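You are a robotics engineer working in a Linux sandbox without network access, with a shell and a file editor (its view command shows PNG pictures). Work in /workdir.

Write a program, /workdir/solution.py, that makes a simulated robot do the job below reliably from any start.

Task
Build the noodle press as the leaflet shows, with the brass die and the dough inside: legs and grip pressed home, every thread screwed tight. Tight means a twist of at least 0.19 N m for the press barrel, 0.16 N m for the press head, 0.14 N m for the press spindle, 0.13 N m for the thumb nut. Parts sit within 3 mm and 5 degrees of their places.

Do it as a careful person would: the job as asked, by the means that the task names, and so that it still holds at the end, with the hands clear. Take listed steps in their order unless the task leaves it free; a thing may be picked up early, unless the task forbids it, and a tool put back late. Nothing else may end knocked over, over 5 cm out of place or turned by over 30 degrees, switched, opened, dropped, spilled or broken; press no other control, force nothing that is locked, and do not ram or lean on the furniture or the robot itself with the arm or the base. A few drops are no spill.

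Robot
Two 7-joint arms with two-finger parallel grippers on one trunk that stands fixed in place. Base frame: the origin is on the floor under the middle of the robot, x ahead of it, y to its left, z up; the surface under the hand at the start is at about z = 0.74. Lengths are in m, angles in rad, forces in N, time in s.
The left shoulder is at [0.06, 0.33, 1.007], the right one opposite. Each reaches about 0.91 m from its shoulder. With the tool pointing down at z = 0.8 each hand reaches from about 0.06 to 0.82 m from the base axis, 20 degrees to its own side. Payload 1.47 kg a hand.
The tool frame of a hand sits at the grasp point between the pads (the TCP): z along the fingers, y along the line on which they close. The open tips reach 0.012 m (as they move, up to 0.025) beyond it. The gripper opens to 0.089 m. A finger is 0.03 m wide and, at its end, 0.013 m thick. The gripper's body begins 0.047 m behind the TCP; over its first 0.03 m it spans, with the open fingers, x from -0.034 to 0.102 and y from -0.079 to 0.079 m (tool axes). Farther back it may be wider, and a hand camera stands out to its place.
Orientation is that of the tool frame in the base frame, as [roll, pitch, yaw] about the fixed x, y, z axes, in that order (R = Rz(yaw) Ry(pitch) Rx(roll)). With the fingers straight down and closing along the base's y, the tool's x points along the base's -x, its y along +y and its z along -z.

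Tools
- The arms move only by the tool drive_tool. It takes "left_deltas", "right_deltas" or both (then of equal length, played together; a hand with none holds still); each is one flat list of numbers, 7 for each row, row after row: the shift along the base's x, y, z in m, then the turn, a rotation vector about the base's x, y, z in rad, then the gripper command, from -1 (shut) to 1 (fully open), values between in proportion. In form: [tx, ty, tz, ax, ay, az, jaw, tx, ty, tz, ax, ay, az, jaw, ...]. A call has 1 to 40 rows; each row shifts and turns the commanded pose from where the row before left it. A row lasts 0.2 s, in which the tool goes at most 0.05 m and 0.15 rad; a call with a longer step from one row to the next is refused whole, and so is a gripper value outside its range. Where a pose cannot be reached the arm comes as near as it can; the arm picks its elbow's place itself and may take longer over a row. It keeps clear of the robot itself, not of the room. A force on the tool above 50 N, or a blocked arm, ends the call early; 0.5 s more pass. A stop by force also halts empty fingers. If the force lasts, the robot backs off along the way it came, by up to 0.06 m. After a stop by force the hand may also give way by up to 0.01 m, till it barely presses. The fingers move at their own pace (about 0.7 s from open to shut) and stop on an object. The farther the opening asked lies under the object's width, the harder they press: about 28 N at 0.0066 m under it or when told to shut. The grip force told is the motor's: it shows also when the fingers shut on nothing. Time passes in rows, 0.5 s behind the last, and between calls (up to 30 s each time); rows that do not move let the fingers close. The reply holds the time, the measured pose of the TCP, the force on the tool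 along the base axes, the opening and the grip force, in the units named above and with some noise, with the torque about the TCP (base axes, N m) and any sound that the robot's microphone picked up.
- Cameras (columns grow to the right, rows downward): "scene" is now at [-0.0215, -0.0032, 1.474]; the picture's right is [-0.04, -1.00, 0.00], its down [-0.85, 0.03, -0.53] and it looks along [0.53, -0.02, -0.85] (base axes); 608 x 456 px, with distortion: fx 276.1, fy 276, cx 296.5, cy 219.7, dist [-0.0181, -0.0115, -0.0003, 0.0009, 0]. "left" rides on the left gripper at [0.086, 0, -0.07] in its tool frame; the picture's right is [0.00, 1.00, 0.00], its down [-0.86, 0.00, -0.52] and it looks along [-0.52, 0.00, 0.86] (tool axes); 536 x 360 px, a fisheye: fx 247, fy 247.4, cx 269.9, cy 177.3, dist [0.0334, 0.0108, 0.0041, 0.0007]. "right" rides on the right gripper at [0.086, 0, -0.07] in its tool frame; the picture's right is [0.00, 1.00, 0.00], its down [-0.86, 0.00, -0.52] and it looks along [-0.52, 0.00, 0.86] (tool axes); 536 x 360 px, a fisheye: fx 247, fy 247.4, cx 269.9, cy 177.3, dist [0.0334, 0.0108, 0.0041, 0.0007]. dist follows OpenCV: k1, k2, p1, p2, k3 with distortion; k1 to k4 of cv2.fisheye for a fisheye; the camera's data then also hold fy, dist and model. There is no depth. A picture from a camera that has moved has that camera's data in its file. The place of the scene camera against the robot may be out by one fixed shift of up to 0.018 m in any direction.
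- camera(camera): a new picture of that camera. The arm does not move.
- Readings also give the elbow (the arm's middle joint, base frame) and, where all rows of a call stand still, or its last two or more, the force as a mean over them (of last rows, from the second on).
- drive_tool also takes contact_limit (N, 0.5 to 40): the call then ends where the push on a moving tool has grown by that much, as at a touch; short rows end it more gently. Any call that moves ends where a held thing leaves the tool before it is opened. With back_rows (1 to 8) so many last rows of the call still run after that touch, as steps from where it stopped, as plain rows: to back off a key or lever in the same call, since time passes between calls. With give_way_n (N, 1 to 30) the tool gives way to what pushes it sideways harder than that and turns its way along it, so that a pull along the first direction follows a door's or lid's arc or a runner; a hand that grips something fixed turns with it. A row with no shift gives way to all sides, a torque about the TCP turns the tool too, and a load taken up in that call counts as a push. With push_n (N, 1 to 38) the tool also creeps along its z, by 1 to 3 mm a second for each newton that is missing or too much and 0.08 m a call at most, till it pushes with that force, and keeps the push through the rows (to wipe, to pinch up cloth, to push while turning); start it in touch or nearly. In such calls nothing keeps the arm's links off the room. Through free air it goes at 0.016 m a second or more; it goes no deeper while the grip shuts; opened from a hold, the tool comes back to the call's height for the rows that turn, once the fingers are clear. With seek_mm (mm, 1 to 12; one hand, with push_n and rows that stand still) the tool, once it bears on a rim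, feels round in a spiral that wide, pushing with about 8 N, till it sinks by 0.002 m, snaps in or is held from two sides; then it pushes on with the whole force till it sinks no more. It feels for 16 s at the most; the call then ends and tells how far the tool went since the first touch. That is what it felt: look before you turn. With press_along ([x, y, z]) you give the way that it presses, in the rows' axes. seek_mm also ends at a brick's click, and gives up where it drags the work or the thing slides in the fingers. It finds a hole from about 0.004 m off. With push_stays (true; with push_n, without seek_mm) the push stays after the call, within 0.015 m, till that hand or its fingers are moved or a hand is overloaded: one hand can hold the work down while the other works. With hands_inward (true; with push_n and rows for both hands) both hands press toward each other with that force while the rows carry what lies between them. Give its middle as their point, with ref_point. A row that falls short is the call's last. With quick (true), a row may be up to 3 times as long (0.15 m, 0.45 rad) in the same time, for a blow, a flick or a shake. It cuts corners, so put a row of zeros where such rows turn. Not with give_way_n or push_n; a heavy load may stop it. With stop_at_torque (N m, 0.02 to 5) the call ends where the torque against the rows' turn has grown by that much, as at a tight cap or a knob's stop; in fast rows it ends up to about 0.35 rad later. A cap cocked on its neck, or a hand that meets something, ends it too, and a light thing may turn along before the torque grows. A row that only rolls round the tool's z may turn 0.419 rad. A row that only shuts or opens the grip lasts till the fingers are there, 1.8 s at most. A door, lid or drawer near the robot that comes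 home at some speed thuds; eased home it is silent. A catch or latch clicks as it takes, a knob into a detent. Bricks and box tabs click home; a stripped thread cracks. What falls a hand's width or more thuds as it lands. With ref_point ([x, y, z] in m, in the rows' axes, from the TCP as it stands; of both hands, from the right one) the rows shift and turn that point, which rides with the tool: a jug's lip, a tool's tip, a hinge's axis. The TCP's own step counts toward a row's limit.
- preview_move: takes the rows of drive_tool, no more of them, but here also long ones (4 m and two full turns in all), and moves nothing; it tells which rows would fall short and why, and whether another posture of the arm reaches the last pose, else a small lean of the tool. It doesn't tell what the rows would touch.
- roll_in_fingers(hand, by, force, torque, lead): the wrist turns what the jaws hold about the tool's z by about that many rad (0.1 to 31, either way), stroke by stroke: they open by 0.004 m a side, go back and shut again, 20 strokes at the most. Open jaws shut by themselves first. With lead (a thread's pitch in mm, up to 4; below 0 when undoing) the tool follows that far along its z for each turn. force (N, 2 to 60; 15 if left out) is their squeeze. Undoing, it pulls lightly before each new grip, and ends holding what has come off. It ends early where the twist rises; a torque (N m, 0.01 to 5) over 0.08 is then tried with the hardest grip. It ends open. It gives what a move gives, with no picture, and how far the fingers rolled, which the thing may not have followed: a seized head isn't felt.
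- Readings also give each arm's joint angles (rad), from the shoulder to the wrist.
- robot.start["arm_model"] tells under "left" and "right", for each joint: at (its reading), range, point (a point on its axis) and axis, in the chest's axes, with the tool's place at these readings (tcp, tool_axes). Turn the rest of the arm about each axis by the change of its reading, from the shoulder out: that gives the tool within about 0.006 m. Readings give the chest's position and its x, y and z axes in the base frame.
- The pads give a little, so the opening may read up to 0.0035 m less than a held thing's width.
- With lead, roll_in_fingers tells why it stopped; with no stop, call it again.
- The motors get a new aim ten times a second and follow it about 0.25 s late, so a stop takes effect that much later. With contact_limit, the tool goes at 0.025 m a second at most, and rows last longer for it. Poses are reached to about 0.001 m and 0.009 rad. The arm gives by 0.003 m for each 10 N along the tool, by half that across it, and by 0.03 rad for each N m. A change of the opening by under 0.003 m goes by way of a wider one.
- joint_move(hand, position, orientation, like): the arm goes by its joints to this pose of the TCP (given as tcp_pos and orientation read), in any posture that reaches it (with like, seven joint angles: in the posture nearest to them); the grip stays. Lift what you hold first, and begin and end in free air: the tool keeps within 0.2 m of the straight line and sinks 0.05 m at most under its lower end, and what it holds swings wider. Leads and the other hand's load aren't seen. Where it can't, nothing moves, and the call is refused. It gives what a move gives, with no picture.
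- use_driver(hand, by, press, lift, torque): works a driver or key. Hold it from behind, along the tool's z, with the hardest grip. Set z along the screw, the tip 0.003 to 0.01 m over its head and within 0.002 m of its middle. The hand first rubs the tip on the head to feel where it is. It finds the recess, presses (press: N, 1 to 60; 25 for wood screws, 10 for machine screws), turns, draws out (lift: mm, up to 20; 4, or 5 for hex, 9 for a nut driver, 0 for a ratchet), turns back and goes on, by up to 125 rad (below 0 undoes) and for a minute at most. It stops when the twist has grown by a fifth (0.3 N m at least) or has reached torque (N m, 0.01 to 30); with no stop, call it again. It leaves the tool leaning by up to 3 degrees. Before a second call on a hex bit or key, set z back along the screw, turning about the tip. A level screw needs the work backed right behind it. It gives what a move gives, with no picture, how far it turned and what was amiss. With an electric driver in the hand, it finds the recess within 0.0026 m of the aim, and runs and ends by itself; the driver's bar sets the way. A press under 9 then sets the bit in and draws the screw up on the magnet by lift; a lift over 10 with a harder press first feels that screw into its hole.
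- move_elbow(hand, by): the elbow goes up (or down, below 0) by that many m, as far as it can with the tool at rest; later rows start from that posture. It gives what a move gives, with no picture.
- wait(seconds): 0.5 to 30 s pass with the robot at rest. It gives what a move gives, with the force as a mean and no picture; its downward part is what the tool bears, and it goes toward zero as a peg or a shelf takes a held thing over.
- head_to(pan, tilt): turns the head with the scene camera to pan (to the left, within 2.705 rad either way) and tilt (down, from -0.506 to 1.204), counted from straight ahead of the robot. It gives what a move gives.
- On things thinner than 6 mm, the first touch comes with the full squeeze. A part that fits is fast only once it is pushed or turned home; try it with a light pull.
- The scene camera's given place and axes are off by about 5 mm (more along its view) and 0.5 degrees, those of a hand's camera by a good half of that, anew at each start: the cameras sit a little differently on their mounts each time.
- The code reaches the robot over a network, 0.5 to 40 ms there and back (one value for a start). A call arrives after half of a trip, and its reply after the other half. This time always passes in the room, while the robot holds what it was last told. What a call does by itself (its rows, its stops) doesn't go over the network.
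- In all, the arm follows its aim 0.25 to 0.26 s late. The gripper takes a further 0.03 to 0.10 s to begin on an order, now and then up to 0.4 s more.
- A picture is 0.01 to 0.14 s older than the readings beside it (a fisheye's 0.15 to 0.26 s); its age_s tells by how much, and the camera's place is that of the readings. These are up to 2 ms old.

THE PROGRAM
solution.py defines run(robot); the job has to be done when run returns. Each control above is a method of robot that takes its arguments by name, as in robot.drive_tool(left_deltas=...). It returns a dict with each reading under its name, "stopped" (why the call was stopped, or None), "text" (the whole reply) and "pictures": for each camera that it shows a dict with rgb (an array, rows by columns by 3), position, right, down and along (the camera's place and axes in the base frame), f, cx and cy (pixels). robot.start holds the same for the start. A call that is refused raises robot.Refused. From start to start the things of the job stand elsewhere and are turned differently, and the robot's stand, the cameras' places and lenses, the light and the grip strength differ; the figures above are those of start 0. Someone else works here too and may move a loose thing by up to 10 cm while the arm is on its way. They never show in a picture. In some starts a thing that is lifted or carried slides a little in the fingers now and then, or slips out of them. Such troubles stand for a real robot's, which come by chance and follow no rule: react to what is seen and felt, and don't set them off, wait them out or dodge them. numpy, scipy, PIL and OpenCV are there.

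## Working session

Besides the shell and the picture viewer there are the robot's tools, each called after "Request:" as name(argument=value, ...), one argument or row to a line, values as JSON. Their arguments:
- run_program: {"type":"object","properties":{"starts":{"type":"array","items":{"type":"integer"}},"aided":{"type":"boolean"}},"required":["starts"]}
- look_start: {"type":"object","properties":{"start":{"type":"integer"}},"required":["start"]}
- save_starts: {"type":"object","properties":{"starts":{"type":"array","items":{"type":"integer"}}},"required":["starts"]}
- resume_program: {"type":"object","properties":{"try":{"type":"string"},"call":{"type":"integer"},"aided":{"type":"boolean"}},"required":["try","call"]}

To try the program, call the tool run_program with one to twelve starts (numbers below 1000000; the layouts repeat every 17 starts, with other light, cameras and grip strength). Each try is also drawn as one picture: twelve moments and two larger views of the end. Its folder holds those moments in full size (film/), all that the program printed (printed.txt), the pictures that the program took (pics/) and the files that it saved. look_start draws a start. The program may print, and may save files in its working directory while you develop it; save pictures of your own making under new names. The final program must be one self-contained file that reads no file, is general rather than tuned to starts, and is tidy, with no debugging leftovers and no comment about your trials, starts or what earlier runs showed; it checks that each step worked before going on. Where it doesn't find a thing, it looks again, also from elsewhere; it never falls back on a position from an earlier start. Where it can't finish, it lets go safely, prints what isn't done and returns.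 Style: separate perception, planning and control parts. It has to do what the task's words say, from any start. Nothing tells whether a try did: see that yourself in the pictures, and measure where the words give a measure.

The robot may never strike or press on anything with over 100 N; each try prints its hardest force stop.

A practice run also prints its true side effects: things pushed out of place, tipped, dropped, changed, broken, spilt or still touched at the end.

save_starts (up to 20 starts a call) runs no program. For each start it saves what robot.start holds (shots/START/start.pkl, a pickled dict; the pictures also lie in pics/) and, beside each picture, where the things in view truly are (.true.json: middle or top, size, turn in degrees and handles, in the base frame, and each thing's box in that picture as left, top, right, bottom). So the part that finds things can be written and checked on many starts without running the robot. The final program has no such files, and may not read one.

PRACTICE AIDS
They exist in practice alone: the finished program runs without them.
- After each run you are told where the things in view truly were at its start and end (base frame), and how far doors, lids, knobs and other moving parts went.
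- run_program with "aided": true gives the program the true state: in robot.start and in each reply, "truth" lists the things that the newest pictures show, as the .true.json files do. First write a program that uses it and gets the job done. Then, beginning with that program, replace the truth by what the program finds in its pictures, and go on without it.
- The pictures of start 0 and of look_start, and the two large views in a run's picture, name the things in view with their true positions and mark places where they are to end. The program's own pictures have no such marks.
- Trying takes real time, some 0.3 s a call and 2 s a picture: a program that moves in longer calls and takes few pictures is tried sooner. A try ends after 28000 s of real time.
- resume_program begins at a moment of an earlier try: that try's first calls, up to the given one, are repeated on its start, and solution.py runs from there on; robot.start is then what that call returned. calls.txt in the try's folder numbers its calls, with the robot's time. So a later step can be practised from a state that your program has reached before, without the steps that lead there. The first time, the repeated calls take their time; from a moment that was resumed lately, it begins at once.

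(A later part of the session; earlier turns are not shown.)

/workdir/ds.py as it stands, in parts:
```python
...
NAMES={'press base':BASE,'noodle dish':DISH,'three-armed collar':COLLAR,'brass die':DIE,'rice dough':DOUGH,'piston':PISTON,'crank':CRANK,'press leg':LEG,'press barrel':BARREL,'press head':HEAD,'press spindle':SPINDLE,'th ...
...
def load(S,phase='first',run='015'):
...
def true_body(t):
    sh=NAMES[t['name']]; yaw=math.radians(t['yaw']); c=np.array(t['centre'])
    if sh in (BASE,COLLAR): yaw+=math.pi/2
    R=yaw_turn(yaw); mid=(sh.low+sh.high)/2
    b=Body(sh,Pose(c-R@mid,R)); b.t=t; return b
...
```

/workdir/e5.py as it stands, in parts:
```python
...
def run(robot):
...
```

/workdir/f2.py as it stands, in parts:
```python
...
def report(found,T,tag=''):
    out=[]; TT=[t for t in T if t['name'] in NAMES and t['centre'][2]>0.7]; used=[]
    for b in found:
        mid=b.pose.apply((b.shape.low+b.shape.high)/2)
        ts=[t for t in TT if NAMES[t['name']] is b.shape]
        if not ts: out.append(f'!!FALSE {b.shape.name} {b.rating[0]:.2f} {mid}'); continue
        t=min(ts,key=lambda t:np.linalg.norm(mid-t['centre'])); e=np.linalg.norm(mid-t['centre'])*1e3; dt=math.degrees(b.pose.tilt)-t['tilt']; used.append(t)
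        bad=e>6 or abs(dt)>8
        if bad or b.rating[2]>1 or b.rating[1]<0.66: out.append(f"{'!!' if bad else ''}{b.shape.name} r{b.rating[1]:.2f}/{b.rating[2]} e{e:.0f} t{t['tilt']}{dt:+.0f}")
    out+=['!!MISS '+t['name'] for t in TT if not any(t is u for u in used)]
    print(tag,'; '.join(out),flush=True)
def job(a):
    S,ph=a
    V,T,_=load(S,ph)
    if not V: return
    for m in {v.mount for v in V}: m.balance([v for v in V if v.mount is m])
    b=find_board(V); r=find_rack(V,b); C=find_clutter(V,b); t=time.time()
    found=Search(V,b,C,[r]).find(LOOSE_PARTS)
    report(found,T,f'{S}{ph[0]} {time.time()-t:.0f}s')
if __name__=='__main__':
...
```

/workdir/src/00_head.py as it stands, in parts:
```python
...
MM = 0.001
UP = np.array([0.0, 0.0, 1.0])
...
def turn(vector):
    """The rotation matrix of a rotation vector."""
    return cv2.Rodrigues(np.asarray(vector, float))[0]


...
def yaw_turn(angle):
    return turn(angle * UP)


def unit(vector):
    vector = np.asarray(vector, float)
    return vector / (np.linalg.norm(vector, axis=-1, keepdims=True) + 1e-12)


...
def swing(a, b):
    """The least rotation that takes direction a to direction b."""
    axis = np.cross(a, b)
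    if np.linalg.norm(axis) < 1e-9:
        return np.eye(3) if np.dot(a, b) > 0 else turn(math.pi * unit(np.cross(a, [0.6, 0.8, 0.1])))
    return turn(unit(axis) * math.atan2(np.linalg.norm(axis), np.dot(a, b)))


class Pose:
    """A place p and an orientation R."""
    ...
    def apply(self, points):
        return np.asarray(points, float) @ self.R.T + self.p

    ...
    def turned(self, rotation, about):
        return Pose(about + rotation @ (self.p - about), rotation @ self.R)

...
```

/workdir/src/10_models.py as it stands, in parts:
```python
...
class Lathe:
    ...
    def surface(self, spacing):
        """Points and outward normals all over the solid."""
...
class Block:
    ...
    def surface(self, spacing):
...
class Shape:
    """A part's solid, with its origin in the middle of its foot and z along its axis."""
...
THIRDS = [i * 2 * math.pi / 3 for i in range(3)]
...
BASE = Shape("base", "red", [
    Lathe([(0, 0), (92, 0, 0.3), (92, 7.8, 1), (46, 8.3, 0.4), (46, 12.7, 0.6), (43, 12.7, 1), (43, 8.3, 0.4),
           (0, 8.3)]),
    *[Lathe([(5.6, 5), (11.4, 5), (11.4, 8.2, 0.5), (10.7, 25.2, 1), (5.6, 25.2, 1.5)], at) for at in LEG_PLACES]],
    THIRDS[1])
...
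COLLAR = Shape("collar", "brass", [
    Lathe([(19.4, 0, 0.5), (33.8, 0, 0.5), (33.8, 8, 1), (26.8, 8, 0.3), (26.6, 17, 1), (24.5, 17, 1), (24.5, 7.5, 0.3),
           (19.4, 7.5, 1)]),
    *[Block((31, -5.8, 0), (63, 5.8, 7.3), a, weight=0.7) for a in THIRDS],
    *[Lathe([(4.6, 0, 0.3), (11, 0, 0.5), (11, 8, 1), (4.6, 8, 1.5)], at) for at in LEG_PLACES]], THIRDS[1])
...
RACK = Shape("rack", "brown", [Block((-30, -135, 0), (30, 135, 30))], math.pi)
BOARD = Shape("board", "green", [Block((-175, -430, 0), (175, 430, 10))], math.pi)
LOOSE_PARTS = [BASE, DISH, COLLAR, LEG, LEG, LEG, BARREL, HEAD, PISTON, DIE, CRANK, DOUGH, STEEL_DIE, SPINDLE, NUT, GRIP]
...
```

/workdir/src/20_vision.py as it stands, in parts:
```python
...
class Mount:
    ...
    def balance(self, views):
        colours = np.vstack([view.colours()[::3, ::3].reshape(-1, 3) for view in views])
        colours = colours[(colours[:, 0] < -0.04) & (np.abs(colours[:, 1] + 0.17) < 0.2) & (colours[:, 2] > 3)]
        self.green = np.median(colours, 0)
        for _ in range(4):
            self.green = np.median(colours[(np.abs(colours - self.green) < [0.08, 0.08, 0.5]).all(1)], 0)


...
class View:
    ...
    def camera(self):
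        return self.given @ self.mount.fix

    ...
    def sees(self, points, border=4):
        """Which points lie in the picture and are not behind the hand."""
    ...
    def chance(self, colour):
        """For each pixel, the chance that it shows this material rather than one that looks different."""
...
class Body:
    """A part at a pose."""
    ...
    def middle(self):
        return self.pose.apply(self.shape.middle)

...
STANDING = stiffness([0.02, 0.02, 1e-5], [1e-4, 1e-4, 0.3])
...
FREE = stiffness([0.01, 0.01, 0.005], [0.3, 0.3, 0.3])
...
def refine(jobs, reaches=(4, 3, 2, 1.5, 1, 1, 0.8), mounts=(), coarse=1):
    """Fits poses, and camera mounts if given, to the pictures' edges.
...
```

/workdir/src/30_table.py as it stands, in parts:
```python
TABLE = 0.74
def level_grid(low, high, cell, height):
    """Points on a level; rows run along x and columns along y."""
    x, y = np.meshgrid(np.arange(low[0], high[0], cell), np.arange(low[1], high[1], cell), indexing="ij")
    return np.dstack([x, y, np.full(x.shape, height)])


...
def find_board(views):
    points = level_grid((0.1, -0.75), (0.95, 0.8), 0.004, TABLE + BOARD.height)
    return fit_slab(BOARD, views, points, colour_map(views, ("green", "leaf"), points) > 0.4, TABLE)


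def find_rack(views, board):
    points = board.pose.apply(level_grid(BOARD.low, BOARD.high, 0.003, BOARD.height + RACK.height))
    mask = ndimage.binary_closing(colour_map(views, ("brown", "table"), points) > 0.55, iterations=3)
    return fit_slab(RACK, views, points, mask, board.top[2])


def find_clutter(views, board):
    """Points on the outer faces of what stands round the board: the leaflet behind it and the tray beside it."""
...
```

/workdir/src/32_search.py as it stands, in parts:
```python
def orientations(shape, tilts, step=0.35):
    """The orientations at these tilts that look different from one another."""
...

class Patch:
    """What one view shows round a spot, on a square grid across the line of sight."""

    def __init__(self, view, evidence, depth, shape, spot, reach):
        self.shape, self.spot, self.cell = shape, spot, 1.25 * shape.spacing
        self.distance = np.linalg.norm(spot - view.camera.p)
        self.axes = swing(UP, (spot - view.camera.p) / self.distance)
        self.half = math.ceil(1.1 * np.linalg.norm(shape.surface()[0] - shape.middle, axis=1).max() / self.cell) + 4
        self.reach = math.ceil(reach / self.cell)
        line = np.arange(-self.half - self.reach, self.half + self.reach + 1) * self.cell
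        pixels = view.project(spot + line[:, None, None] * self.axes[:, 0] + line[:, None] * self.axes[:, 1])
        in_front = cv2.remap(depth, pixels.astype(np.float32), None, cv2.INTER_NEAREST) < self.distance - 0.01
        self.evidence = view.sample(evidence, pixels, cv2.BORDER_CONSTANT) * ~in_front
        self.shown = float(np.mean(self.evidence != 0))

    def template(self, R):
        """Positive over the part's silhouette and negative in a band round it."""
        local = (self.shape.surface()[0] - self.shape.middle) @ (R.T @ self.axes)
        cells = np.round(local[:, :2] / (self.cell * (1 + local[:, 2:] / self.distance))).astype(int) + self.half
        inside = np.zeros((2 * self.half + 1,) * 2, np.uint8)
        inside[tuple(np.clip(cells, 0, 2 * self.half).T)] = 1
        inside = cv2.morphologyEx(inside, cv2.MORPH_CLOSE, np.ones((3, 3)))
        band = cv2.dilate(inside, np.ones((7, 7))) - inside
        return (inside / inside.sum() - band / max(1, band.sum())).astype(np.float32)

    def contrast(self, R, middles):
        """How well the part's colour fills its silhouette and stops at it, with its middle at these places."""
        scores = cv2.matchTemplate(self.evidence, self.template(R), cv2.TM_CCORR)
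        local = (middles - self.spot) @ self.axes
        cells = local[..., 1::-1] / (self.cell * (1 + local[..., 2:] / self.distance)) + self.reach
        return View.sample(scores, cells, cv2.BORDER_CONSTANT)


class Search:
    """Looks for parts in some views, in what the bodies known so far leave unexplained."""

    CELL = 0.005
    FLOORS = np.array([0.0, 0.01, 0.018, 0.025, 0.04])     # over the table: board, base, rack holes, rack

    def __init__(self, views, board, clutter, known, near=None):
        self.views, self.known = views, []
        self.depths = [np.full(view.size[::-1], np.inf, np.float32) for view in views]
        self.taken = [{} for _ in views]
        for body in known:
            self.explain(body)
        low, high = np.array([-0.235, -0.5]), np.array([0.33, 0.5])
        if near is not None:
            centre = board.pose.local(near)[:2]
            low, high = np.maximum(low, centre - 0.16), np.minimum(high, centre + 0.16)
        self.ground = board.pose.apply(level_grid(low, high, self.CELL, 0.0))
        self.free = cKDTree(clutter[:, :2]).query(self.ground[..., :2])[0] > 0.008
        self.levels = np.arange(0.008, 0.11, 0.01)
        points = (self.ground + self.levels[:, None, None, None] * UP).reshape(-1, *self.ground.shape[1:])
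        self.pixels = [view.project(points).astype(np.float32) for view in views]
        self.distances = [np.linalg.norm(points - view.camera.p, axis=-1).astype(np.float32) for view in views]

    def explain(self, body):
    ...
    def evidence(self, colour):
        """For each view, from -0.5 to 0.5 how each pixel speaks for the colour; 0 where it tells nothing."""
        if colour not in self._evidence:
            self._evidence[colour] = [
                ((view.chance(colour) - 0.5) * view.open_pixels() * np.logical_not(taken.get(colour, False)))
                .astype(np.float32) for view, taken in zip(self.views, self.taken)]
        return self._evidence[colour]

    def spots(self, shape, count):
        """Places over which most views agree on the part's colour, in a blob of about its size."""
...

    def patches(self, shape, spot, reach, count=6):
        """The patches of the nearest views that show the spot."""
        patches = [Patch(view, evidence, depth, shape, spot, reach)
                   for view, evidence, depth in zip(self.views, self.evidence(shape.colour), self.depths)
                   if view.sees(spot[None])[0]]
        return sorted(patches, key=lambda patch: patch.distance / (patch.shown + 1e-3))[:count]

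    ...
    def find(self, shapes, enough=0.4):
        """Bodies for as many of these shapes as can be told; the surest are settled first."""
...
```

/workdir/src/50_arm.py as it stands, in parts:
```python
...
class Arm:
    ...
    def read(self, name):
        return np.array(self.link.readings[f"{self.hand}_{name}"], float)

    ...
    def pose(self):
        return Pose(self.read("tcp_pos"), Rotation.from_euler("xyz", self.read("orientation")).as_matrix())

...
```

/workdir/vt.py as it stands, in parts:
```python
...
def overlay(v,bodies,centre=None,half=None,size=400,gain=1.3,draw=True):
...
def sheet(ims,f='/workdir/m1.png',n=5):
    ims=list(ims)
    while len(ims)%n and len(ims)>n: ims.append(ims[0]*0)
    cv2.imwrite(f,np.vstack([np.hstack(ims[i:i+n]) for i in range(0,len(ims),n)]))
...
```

```bash
cd /workdir && python3 - <<'EOF'
s=open('f2.py').read()
s=s.replace("""    found=Search(V,b,C,[r]).find(LOOSE_PARTS)
""","""    base=Search(V,b,C,[r]).find([BASE])[0]
    base.pose=Pose([*base.pose.p[:2],0.75],yaw_turn(base.pose.yaw)); mounts=list({v.mount for v in V})
    refine([(x,V,STANDING) for x in (b,r,base)],reaches=(3,3,2,1.5,1,1),mounts=mounts)
    found=[base]+Search(V,b,C,[r,base]).find(LOOSE_PARTS[1:])
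""").replace("mid=b.pose.apply((b.shape.low+b.shape.high)/2)","mid=b.pose.apply((b.shape.low+b.shape.high)/2)")
s=s.replace("t=min(ts,key=lambda t:np.linalg.norm(mid-t['centre'])); e=np.linalg.norm(mid-t['centre'])*1e3;","t=min(ts,key=lambda t:np.linalg.norm(mid-t['centre'])); e=np.linalg.norm(mid-t['centre'] if b.shape is not COLLAR else b.pose.p-true_body(t).pose.p)*1e3;")
open('f2.py','w').write(s)
EOF
export OMP_NUM_THREADS=1 OPENBLAS_NUM_THREADS=1; cat > p1.py <<'EOF'
import cProfile,pstats,f2
f2.cv2.setNumThreads(1)
cProfile.run("f2.job((102,'first'))",'/tmp/prof')
pstats.Stats('/tmp/prof').sort_stats('cumtime').print_stats(22)
EOF
python3 p1.py | cut -c1-400 | grep -v '^$' | head -34
```

```text
102f 56s !!steel die r0.65/1 e2 t0+10; dough r0.64/1 e2 t0+5; leg r0.64/1 e1 t0+1; leg r0.63/1 e1 t0+1; leg r0.64/1 e2 t0+0; grip r0.65/1 e1 t0+2; dish r0.58/2 e3 t0+6
Mon Dec 21 10:48:31 2026    /tmp/prof
         2419432 function calls (2415674 primitive calls) in 58.839 seconds
   Ordered by: cumulative time
   List reduced from 399 to 22 due to restriction <22>
   ncalls  tottime  percall  cumtime  percall filename:lineno(function)
        1    0.000    0.000   59.462   59.462 {built-in method builtins.exec}
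        1    0.001    0.001   59.462   59.462 <string>:1(<module>)
        1    0.001    0.001   59.461   59.461 /workdir/f2.py:13(job)
        2    0.009    0.005   54.125   27.062 <string>:838(find)
      163    0.126    0.001   42.417    0.260 <string>:796(guess)
5767/5251    1.064    0.000   35.973    0.007 {built-in method builtins.sum}
     2951    0.872    0.000   33.288    0.011 <string>:805(best_place)
    16627    6.075    0.000   32.485    0.002 <string>:724(contrast)
    19135    0.103    0.000   32.020    0.002 <string>:807(<genexpr>)
    16627   15.150    0.001   15.150    0.001 {matchTemplate}
      243    0.056    0.000   10.956    0.045 <string>:789(patches)
    16627    4.451    0.000    9.012    0.001 <string>:714(template)
       48    0.377    0.008    8.199    0.171 <string>:567(refine)
     1593    0.830    0.001    8.155    0.005 <string>:702(__init__)
       45    0.005    0.000    8.123    0.181 <string>:825(sharpen)
20313/17079    0.069    0.000    8.004    0.000 {built-in method builtins.max}
     9707    2.631    0.000    4.175    0.000 <string>:406(project)
    23980    0.206    0.000    4.067    0.000 <string>:463(sample)
     1852    1.196    0.001    3.992    0.002 <string>:526(__init__)
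      720    0.344    0.000    3.897    0.005 <string>:214(inside)
    25657    3.802    0.000    3.802    0.000 {remap}
    21435    0.045    0.000    3.481    0.000 <string>:246(surface)
```

```bash
cd /workdir && python3 - <<'EOF'
s=open('src/32_search.py').read()
a=s.index("    def patches(self, shape"); 
s=s[:a]+'''    def nearest_views(self, point, count=6):
        """The numbers of the nearest views that show a point."""
        numbers = [i for i, view in enumerate(self.views) if view.sees(point[None])[0]]
        return sorted(numbers, key=lambda i: np.linalg.norm(self.views[i].camera.p - point))[:count]

    def patches(self, shape, spot, reach):
        return [Patch(self.views[i], self.evidence(shape.colour)[i], self.depths[i], shape, spot, reach)
                for i in self.nearest_views(spot)]

    def guess(self, shape, spot, span, turns, steps=()):
        """Score and body of the pose near a spot, resting on one of the floors, whose silhouettes fit best.

        The best of the given orientations is then varied by those steps.
        """
        patches = self.patches(shape, spot, span + 0.015)
        if not patches:
            return 0.0, None
        places = spot * [1, 1, 0] + level_grid((-span, -span), (span, span), patches[0].cell, TABLE).reshape(-1, 3)
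        places = (places + self.FLOORS[:, None, None] * UP).astype(np.float32)

        def best_place(R):
            middles = places - ((shape.surface()[0] - shape.middle) @ R[2]).min() * UP
            scores = sum(patch.contrast(R, middles) for patch in patches) / (len(patches) + 0.1) - self.FLOORS[:, None]
            index = np.unravel_index(scores.argmax(), scores.shape)
            return scores[index], Pose(middles[index] - R @ shape.middle, R)

        score, pose = max(map(best_place, turns), key=lambda pair: pair[0])
        for step in steps if score > 0.15 else ():
            axes = [[math.cos(a), math.sin(a), 0] for a in THIRDS] + [UP] * (shape.period > 2)
            tries = [best_place(turn(sign * step * np.array(axis)) @ pose.R) for axis in axes for sign in (-1, 1)]
            score, pose = max(tries + [(score, pose)], key=lambda pair: pair[0])
        return score, Body(shape, pose)

    def rate(self, body):
        """How well colour and edges together bear a body out, 0 to 1."""
        patches = self.patches(body.shape, body.middle, body.shape.spacing)
        contrast = sum(patch.contrast(body.pose.R, body.middle[None, None])[0, 0] for patch in patches)
        return (contrast / (sum(patch.shown for patch in patches) + 0.1) + body.support) / 2

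    def sharpen(self, body, tie):
        """Fits a body to the edges; gives its rating and itself."""
        body.covers = [other for other in self.known if np.linalg.norm(other.middle - body.middle) < 0.16]
        views = [self.views[i] for i in self.nearest_views(body.middle)]
        refine([(body, views, tie)], reaches=(2.5, 2, 1.5, 1.5, 1, 0.8), coarse=2)
        return self.rate(body), body

    def settle(self, body):
        """The body upright, unless the pictures clearly show it tilted."""
        span = 0.006 + 0.1 * (body.shape.high - body.shape.low).max()
        _, tilted = self.guess(body.shape, body.middle, span, [body.pose.R], (0.25, 0.15, 0.1))
        options = [self.sharpen(Body(body.shape, body.pose), FREE)] + [self.sharpen(tilted, FREE)] * bool(tilted)
        if body.pose.tilt < 0.4:
            _, upright = self.guess(body.shape, body.middle, span, [swing(body.pose.axis, UP) @ body.pose.R])
            options = [(rating - 0.03, option) for rating, option in options if option.pose.tilt > 0.07]
            options.append(self.sharpen(upright, STANDING))
        return max(options, key=lambda pair: pair[0])[1]

    def clashes(self, body):
        points = body.points()
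        return any(other.shape is not RACK and np.linalg.norm(other.middle - body.middle) < 0.15 and
                   cKDTree(other.points()).query(points, distance_upper_bound=0.003)[0].clip(0, 1).mean() < 0.7
                   for other in self.known)

    def candidates(self, shape, tilts, count):
        span = 0.008 + 0.2 * (shape.high - shape.low)[:2].max() + 0.35 * shape.height * math.sin(max(tilts))
        height = 0.01 + shape.middle[2] * math.cos(np.mean(tilts))
        turns, steps = list(orientations(shape, tilts)), (0.2, 0.12) * (max(tilts) > 0)
        guesses = [self.guess(shape, spot + height * UP, span, turns, steps) for spot in self.spots(shape, count)]
        guesses.sort(key=lambda pair: -pair[0])
        return [self.sharpen(body, FREE if steps else STANDING)
                for score, body in guesses[:2 + LOOSE_PARTS.count(shape)] if score > 0.15]

    def find(self, shapes):
        """Bodies for as many of these shapes as can be told; the surest are settled first."""
        missing, found = list(shapes), []
        for tilts, needed in (((0.0,), 0.6), ((0.0, 0.35), 0.58), ((0.0, 0.4, 0.8, 1.2, math.pi / 2), 0.45)):
            candidates = [pair for shape in dict.fromkeys(missing)
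                          for pair in self.candidates(shape, tilts, len(missing) // 2 + 3)]
            self.debug += [(len(tilts), r, b) for r, b in candidates]
            for rating, body in sorted(candidates, key=lambda pair: -pair[0]):
                if body.shape in missing and not self.clashes(body) and self.rate(body) > needed:
                    body = self.settle(body)
                    body.rating = rating, self.rate(body), len(tilts)
                    missing.remove(body.shape)
                    found.append(body)
                    self.explain(body)
        return found
'''
s=s.replace("self.views, self.known = views, []","self.views, self.known = views, []\n        self.debug = []")
s=s.replace("shape, spot, 1.25 * shape.spacing","shape, spot, max(1.25 * shape.spacing, 2 * MM)").replace("np.ones((7, 7))) - inside","np.ones((5, 5))) - inside").replace("/ self.cell) + 4\n","/ self.cell) + 3\n")
s=s.replace("        local = (middles - self.spot) @ self.axes\n","        local = (middles - self.spot).astype(np.float32) @ self.axes.astype(np.float32)\n")
open('src/32_search.py','w').write(s)
s=open('f2.py').read()
s=s.replace("found=[base]+Search(V,b,C,[r,base]).find(LOOSE_PARTS[1:])","se=Search(V,b,C,[r,base]); found=[base]+se.find(LOOSE_PARTS[1:])")
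s=s.replace("    report(found,T,f'{S}{ph[0]} {time.time()-t:.0f}s')","""    wrong=sorted([(round(float(r),2),k,c.shape.name) for k,r,c in se.debug if not any(f.shape is c.shape and np.linalg.norm(f.middle-c.middle)<0.03 for f in found)])[::-1][:3]
    report(found,T,f'{S}{ph[0]} {time.time()-t:.0f}s {wrong}')""").replace("b.rating[1]<0.66","b.rating[1]<0.63")
open('f2.py','w').write(s)
EOF
export OMP_NUM_THREADS=1 OPENBLAS_NUM_THREADS=1; timeout 570 python3 f2.py
```

```text
102f 51s [(0.61, 1, 'piston'), (0.59, 1, 'brass die'), (0.5, 1, 'steel die')] !!steel die r0.67/1 e8 t0+0; leg r0.62/1 e1 t0+0; crank r0.68/2 e1 t15-3; dish r0.57/5 e4 t0+6
103f 44s [(0.59, 1, 'piston'), (0.55, 1, 'brass die'), (0.52, 1, 'steel die')] leg r0.63/1 e1 t0+0; !!steel die r0.67/1 e5 t0+17; leg r0.61/1 e1 t0+0; dough r0.61/1 e2 t0+0; dish r0.58/2 e3 t0+5; spindle r0.57/5 e1 t0+0; !!grip r0.47/5 e4 t0+70
102s 147s [(0.6, 1, 'piston'), (0.59, 1, 'brass die'), (0.53, 1, 'steel die')] !!steel die r0.70/1 e5 t0+13; !!spindle r0.62/1 e9 t0+0; leg r0.61/1 e2 t0+0; leg r0.63/2 e3 t23-1; dough r0.76/5 e3 t87-3; !!crank r0.66/5 e18 t93-3; dish r0.56/5 e3 t0+5
103s 74s [(0.59, 1, 'piston'), (0.55, 1, 'brass die'), (0.5, 1, 'steel die')] dough r0.62/1 e1 t0+0; !!steel die r0.67/1 e6 t0+18; crank r0.70/2 e1 t0+0; leg r0.61/2 e2 t0+0; leg r0.61/2 e2 t30-0; dish r0.56/5 e3 t0+5; spindle r0.55/5 e1 t0+0; !!grip r0.47/5 e3 t0+71
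104f 44s [(0.64, 1, 'brass die'), (0.63, 1, 'piston'), (0.53, 1, 'dough')] base r0.60/2 e0 t0+0; !!steel die r0.70/1 e8 t0+21; grip r0.62/1 e1 t0+0; dough r0.62/1 e2 t0+0; leg r0.59/2 e1 t0+0; dish r0.60/2 e2 t0+5; !!thumb nut r0.59/5 e3 t90-19
104s 44s [(0.67, 1, 'brass die'), (0.64, 1, 'piston'), (0.52, 1, 'steel die')] !!steel die r0.72/1 e8 t0+20; grip r0.62/1 e1 t0+0; dough r0.62/1 e0 t0+0; leg r0.61/1 e1 t0+0; dish r0.59/2 e1 t0+6; leg r0.58/2 e1 t0+0; leg r0.74/5 e1 t90-1; !!thumb nut r0.60/5 e2 t90-12
105f 48s [(0.61, 1, 'brass die'), (0.59, 1, 'piston'), (0.55, 1, 'steel die')] !!steel die r0.62/1 e8 t0+0; leg r0.61/1 e1 t0+0; dish r0.60/2 e3 t0+5; leg r0.59/2 e1 t0+0; grip r0.55/5 e1 t85+1; !!spindle r0.47/5 e11 t0+0
107f 50s [(0.64, 1, 'brass die'), (0.62, 1, 'piston'), (0.58, 1, 'steel die')] !!steel die r0.68/1 e8 t0+0; leg r0.60/1 e1 t0+0; thumb nut r0.62/2 e1 t22-2; !!dough r0.63/2 e2 t0+10; leg r0.60/2 e0 t0+0; spindle r0.60/2 e1 t0+0; dish r0.58/2 e4 t0+5; leg r0.58/2 e1 t0+0; grip r0.55/5 e1 t0+0
107s 38s [(0.65, 1, 'brass die'), (0.61, 1, 'piston'), (0.59, 1, 'steel die')] !!steel die r0.69/1 e8 t0+0; spindle r0.62/1 e1 t0+0; leg r0.61/1 e1 t0+0; !!dough r0.63/2 e3 t0+9; thumb nut r0.62/2 e1 t22+0; leg r0.58/2 e1 t0+0; dish r0.59/2 e3 t0+5; leg r0.57/2 e1 t0+0; !!grip r0.56/5 e2 t83-8
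108f 59s [(0.62, 1, 'brass die'), (0.61, 1, 'steel die'), (0.6, 1, 'piston')] !!steel die r0.68/1 e7 t0+19; leg r0.60/1 e1 t0+0; leg r0.62/1 e0 t0+0; brass die r0.69/2 e1 t20+0; dough r0.63/2 e3 t0+8; spindle r0.59/2 e1 t0+0; thumb nut r0.62/5 e1 t45-1; leg r0.60/5 e3 t0+5; grip r0.57/5 e1 t0+0; dish r0.53/5 e3 t0+6
111f 59s [(0.67, 1, 'piston'), (0.67, 1, 'brass die'), (0.58, 1, 'dough')] dough r0.60/1 e0 t0+0; crank r0.61/2 e4 t18+5; grip r0.59/2 e1 t0+0; leg r0.59/2 e1 t0+0; leg r0.57/2 e1 t0+0; leg r0.60/2 e1 t0+0; !!dish r0.50/5 e8 t0+0
108s 153s [(0.62, 1, 'brass die'), (0.58, 1, 'piston'), (0.57, 1, 'steel die')] leg r0.61/1 e1 t0+0; !!steel die r0.61/1 e8 t0+0; leg r0.63/1 e1 t0+0; thumb nut r0.62/2 e1 t45-0; grip r0.58/2 e1 t0+0; !!dough r0.80/5 e2 t93-9; leg r0.66/5 e2 t85-2; dish r0.54/5 e4 t0+6
111s 71s [(0.68, 1, 'piston'), (0.68, 1, 'brass die'), (0.54, 1, 'dough')] base r0.62/1 e1 t0+0; !!steel die r0.68/1 e6 t0+17; crank r0.68/2 e1 t18-8; leg r0.62/2 e0 t0+0; leg r0.62/2 e1 t0+0; leg r0.59/2 e0 t0+0; dish r0.55/5 e3 t0+5; grip r0.55/5 e3 t83+5
113f 56s [(0.61, 1, 'brass die'), (0.6, 1, 'piston'), (0.53, 1, 'steel die')] base r0.57/2 e1 t0+0; !!steel die r0.65/1 e8 t0+0; leg r0.62/1 e1 t0+0; grip r0.61/1 e1 t0+0; crank r0.66/2 e1 t0+0; !!spindle r0.56/2 e9 t0+0; thumb nut r0.64/2 e2 t52-3; dish r0.51/5 e3 t0+5
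115f 56s [(0.61, 1, 'piston'), (0.59, 1, 'brass die'), (0.55, 1, 'steel die')] !!steel die r0.68/1 e8 t0+0; barrel r0.71/2 e1 t13+0; !!spindle r0.51/5 e11 t0+0; dish r0.51/5 e2 t0+0; grip r0.56/5 e1 t87+1
116f 43s [(0.68, 1, 'brass die'), (0.64, 1, 'piston'), (0.6, 1, 'steel die')] !!steel die r0.70/1 e7 t0+20; barrel r0.73/2 e0 t16+0; dish r0.60/2 e5 t0+4; grip r0.56/5 e1 t0+0
```

```bash
cd /workdir && cat > f3.py <<'EOF'
from ds import *
V,T,_=load(103)
for m in {v.mount for v in V}: m.balance([v for v in V if v.mount is m])
b=find_board(V); r=find_rack(V,b); C=find_clutter(V,b); mounts=list({v.mount for v in V})
B={t['name']:true_body(t) for t in T if t['name'] in NAMES}
refine([(x,V,STANDING) for x in (b,r,B['press base'],B['press barrel'],B['press head'],B['three-armed collar'])],reaches=(3,3,2,1.5,1,1),mounts=mounts)
ims=[]
for n in ('steel die','noodle dish','wooden grip'):
    x=B[n]; vs=sorted([v for v in V if v.sees(x.middle[None])[0]],key=lambda v:np.linalg.norm(v.camera.p-x.middle))[:5]
    ims+=[overlay(v,[x],size=240,draw=n!='wooden grip') for v in vs]
    row=[]
    for v in vs:
        keep=v.rgb; v.rgb=np.dstack([(v.chance(x.shape.colour)*196).astype(np.uint8)]*3); row.append(overlay(v,[x],size=240,draw=False)); v.rgb=keep
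    if n!='noodle dish': ims+=row
sheet(ims)
EOF
python3 f3.py
```

```text
(no output)
```

View /workdir/m1.png

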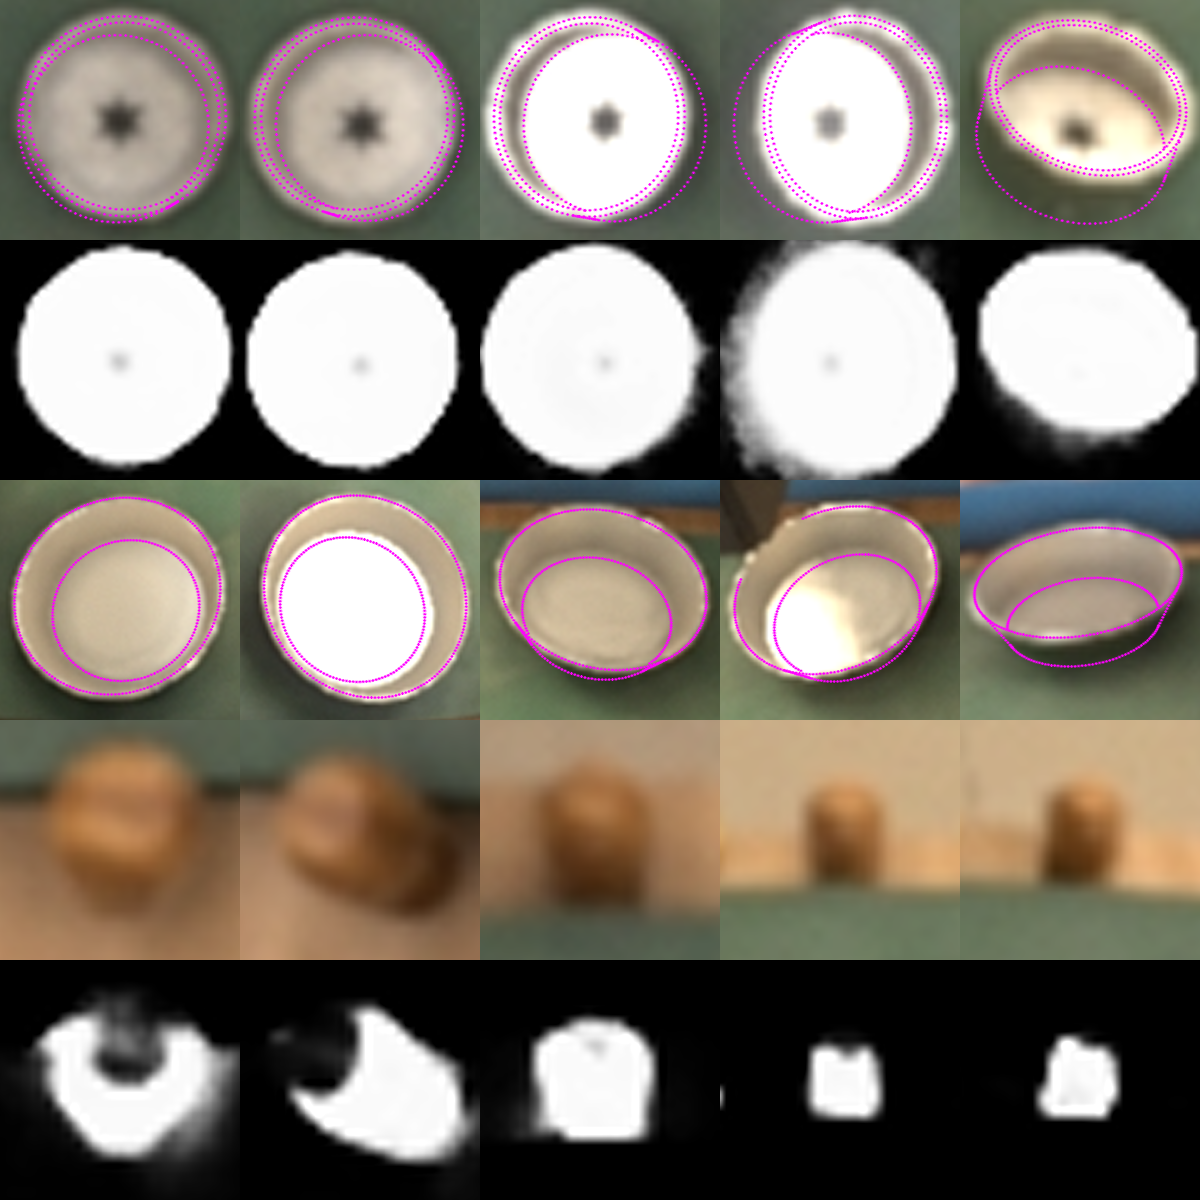

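```bash
cd /workdir && python3 - <<'EOF'
s=open('src/32_search.py').read()
s=s.replace('''    FLOORS = np.array([0.0, 0.01, 0.018, 0.025, 0.04])     # over the table: board, base, rack holes, rack
''','')
s=s.replace("self.views, self.known = views, []\n","self.views, self.board, self.known = views, board, []\n")
s=s.replace('''    def guess(self, shape, spot, span''','''    def floors(self, places, margin):
        """The lowest and the highest floor within the margin of these places."""
        low, high = np.full((2, len(places)), TABLE)
        for body in [self.board] + self.known:
            local = body.pose.local(places)
            if body.shape is BASE:
                beyond, levels = np.hypot(local[:, 0], local[:, 1]) - BASE.high[0], (0.008, 0.008)
            elif body.shape in (BOARD, RACK):
                beyond = (np.abs(local[:, :2]) - body.shape.high[:2]).max(1)
                levels = (RACK_HOLES if body.shape is RACK else BOARD.height, body.shape.height)
            else:
                continue
            low[beyond < -margin], high[beyond < margin] = body.pose.p[2] + np.array(levels)
        return np.array([low, high])

    def guess(self, shape, spot, span''')
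s=s.replace('''        places = spot * [1, 1, 0] + level_grid((-span, -span), (span, span), patches[0].cell, TABLE).reshape(-1, 3)
        places = (places + self.FLOORS[:, None, None] * UP).astype(np.float32)
''','''        places = spot * [1, 1, 0] + level_grid((-span, -span), (span, span), patches[0].cell, 0.0).reshape(-1, 3)
        places = places + self.floors(places, 0.025 if steps else 0.004)[..., None] * UP
''').replace(" / (len(patches) + 0.1) - self.FLOORS[:, None]"," / (len(patches) + 0.1)")
a=s.index("    def settle(self"); b=s.index("    def clashes(")
s=s[:a]+'''    def propped(self, body):
        """Whether the board's edge or another thing could hold the body at a slant."""
        points = body.points()
        beyond = (np.abs(self.board.pose.local(points)[:, :2]) - BOARD.high[:2]).max(1)
        return beyond.min() < 0 < beyond.max() or any(gap_between(body, other) < 0.004 for other in self.known)

    def settle(self, body):
        """The body upright, unless the pictures clearly show it otherwise."""
        shape = body.shape
        span = 0.006 + 0.15 * (shape.high - shape.low).max()
        _, upright = self.guess(shape, body.middle, span, [swing(body.pose.axis, UP) @ body.pose.R])
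        options = [self.sharpen(upright or body, STANDING)]
        if body.pose.tilt > 1.2 or self.propped(body):
            _, varied = self.guess(shape, body.middle, span, [body.pose.R], (0.25, 0.15, 0.1))
            reversed_ = Body(shape, body.pose.turned(turn(math.pi * unit(np.cross(UP, body.pose.axis))), body.middle))
            for option in [body, varied or body] + [reversed_] * (body.pose.tilt > 1.2):
                rating, option = self.sharpen(Body(shape, option.pose), FREE)
                options += [(rating - 0.025, option)] * (option.pose.tilt > 0.1)
        return max(options, key=lambda pair: pair[0])[1]

'''+s[b:]
s=s.replace('''class Patch:''','''def gap_between(body, other):
    if np.linalg.norm(other.middle - body.middle) > 0.25:
        return 1.0
    return cKDTree(other.points()).query(body.points())[0].min() - other.shape.spacing / 2


class Patch:''')
open('src/32_search.py','w').write(s)
s=open('src/10_models.py').read()
s=s.replace('''BOARD = Shape("board"''','''RACK_HOLES = 15 * MM     # the height of the floors of its holes
BOARD = Shape("board"''')
open('src/10_models.py','w').write(s)
s=open('f2.py').read()
s=s.replace("if bad or b.rating[2]>1 or b.rating[1]<0.63:","if bad or e>2.5 or t['tilt']>3 or b.rating[1]<0.53:").replace(" {wrong}","")
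open('f2.py','w').write(s)
EOF
export OMP_NUM_THREADS=1 OPENBLAS_NUM_THREADS=1; timeout 570 python3 f2.py
```

```text
102f 56s crank r0.68/2 e1 t15-3; dish r0.55/5 e3 t0+6
103f 48s piston r0.67/2 e2 t15+2; dish r0.44/2 e1 t0+0; grip r0.49/5 e1 t0+0
102s 172s piston r0.75/1 e3 t0+0; dough r0.76/5 e3 t87-3; !!crank r0.66/5 e18 t93-3; dish r0.50/5 e2 t0+0; leg r0.61/5 e2 t23-2
103s 71s piston r0.69/2 e1 t15+0; leg r0.61/2 e3 t30-1; dish r0.44/5 e1 t0+0
104f 40s !!crank r0.74/1 e1 t0+9; dish r0.50/2 e0 t0+0; !!thumb nut r0.47/5 e5 t90-90
104s 46s dish r0.49/2 e1 t0+0; leg r0.74/5 e2 t90-1; !!thumb nut r0.61/5 e3 t90-18
105f 44s crank r0.66/1 e3 t0+0; dish r0.49/2 e3 t0+0; grip r0.55/5 e1 t85+1
107f 46s thumb nut r0.63/2 e1 t22-2; dish r0.49/2 e3 t0+0
107s 44s thumb nut r0.62/2 e1 t22+0; dish r0.47/2 e4 t0+0; !!grip r0.56/5 e2 t83+9
108f 52s crank r0.68/1 e2 t15-7; brass die r0.70/2 e1 t20+0; steel die r0.53/2 e3 t0+0; dish r0.44/2 e2 t0+0; thumb nut r0.62/5 e1 t45-1
111f 51s crank r0.67/2 e2 t18-6; dish r0.47/5 e1 t0+0
108s 127s steel die r0.52/2 e3 t0+0; thumb nut r0.63/2 e1 t45-1; !!dough r0.79/5 e2 t93-9; !!leg r0.67/5 e1 t85+11; dish r0.48/5 e2 t0+0
111s 63s crank r0.60/2 e5 t18+1; dish r0.43/5 e1 t0+0; grip r0.63/5 e2 t83-5
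113f 47s thumb nut r0.64/2 e2 t52-3; dish r0.45/5 e2 t0+0
115f 37s barrel r0.71/2 e1 t13+0; dish r0.52/2 e2 t0+0; grip r0.56/5 e1 t87+1
116f 38s steel die r0.61/1 e3 t0+0; head r0.75/2 e1 t15+0; barrel r0.73/2 e0 t16+0; dish r0.45/2 e1 t0+0
```

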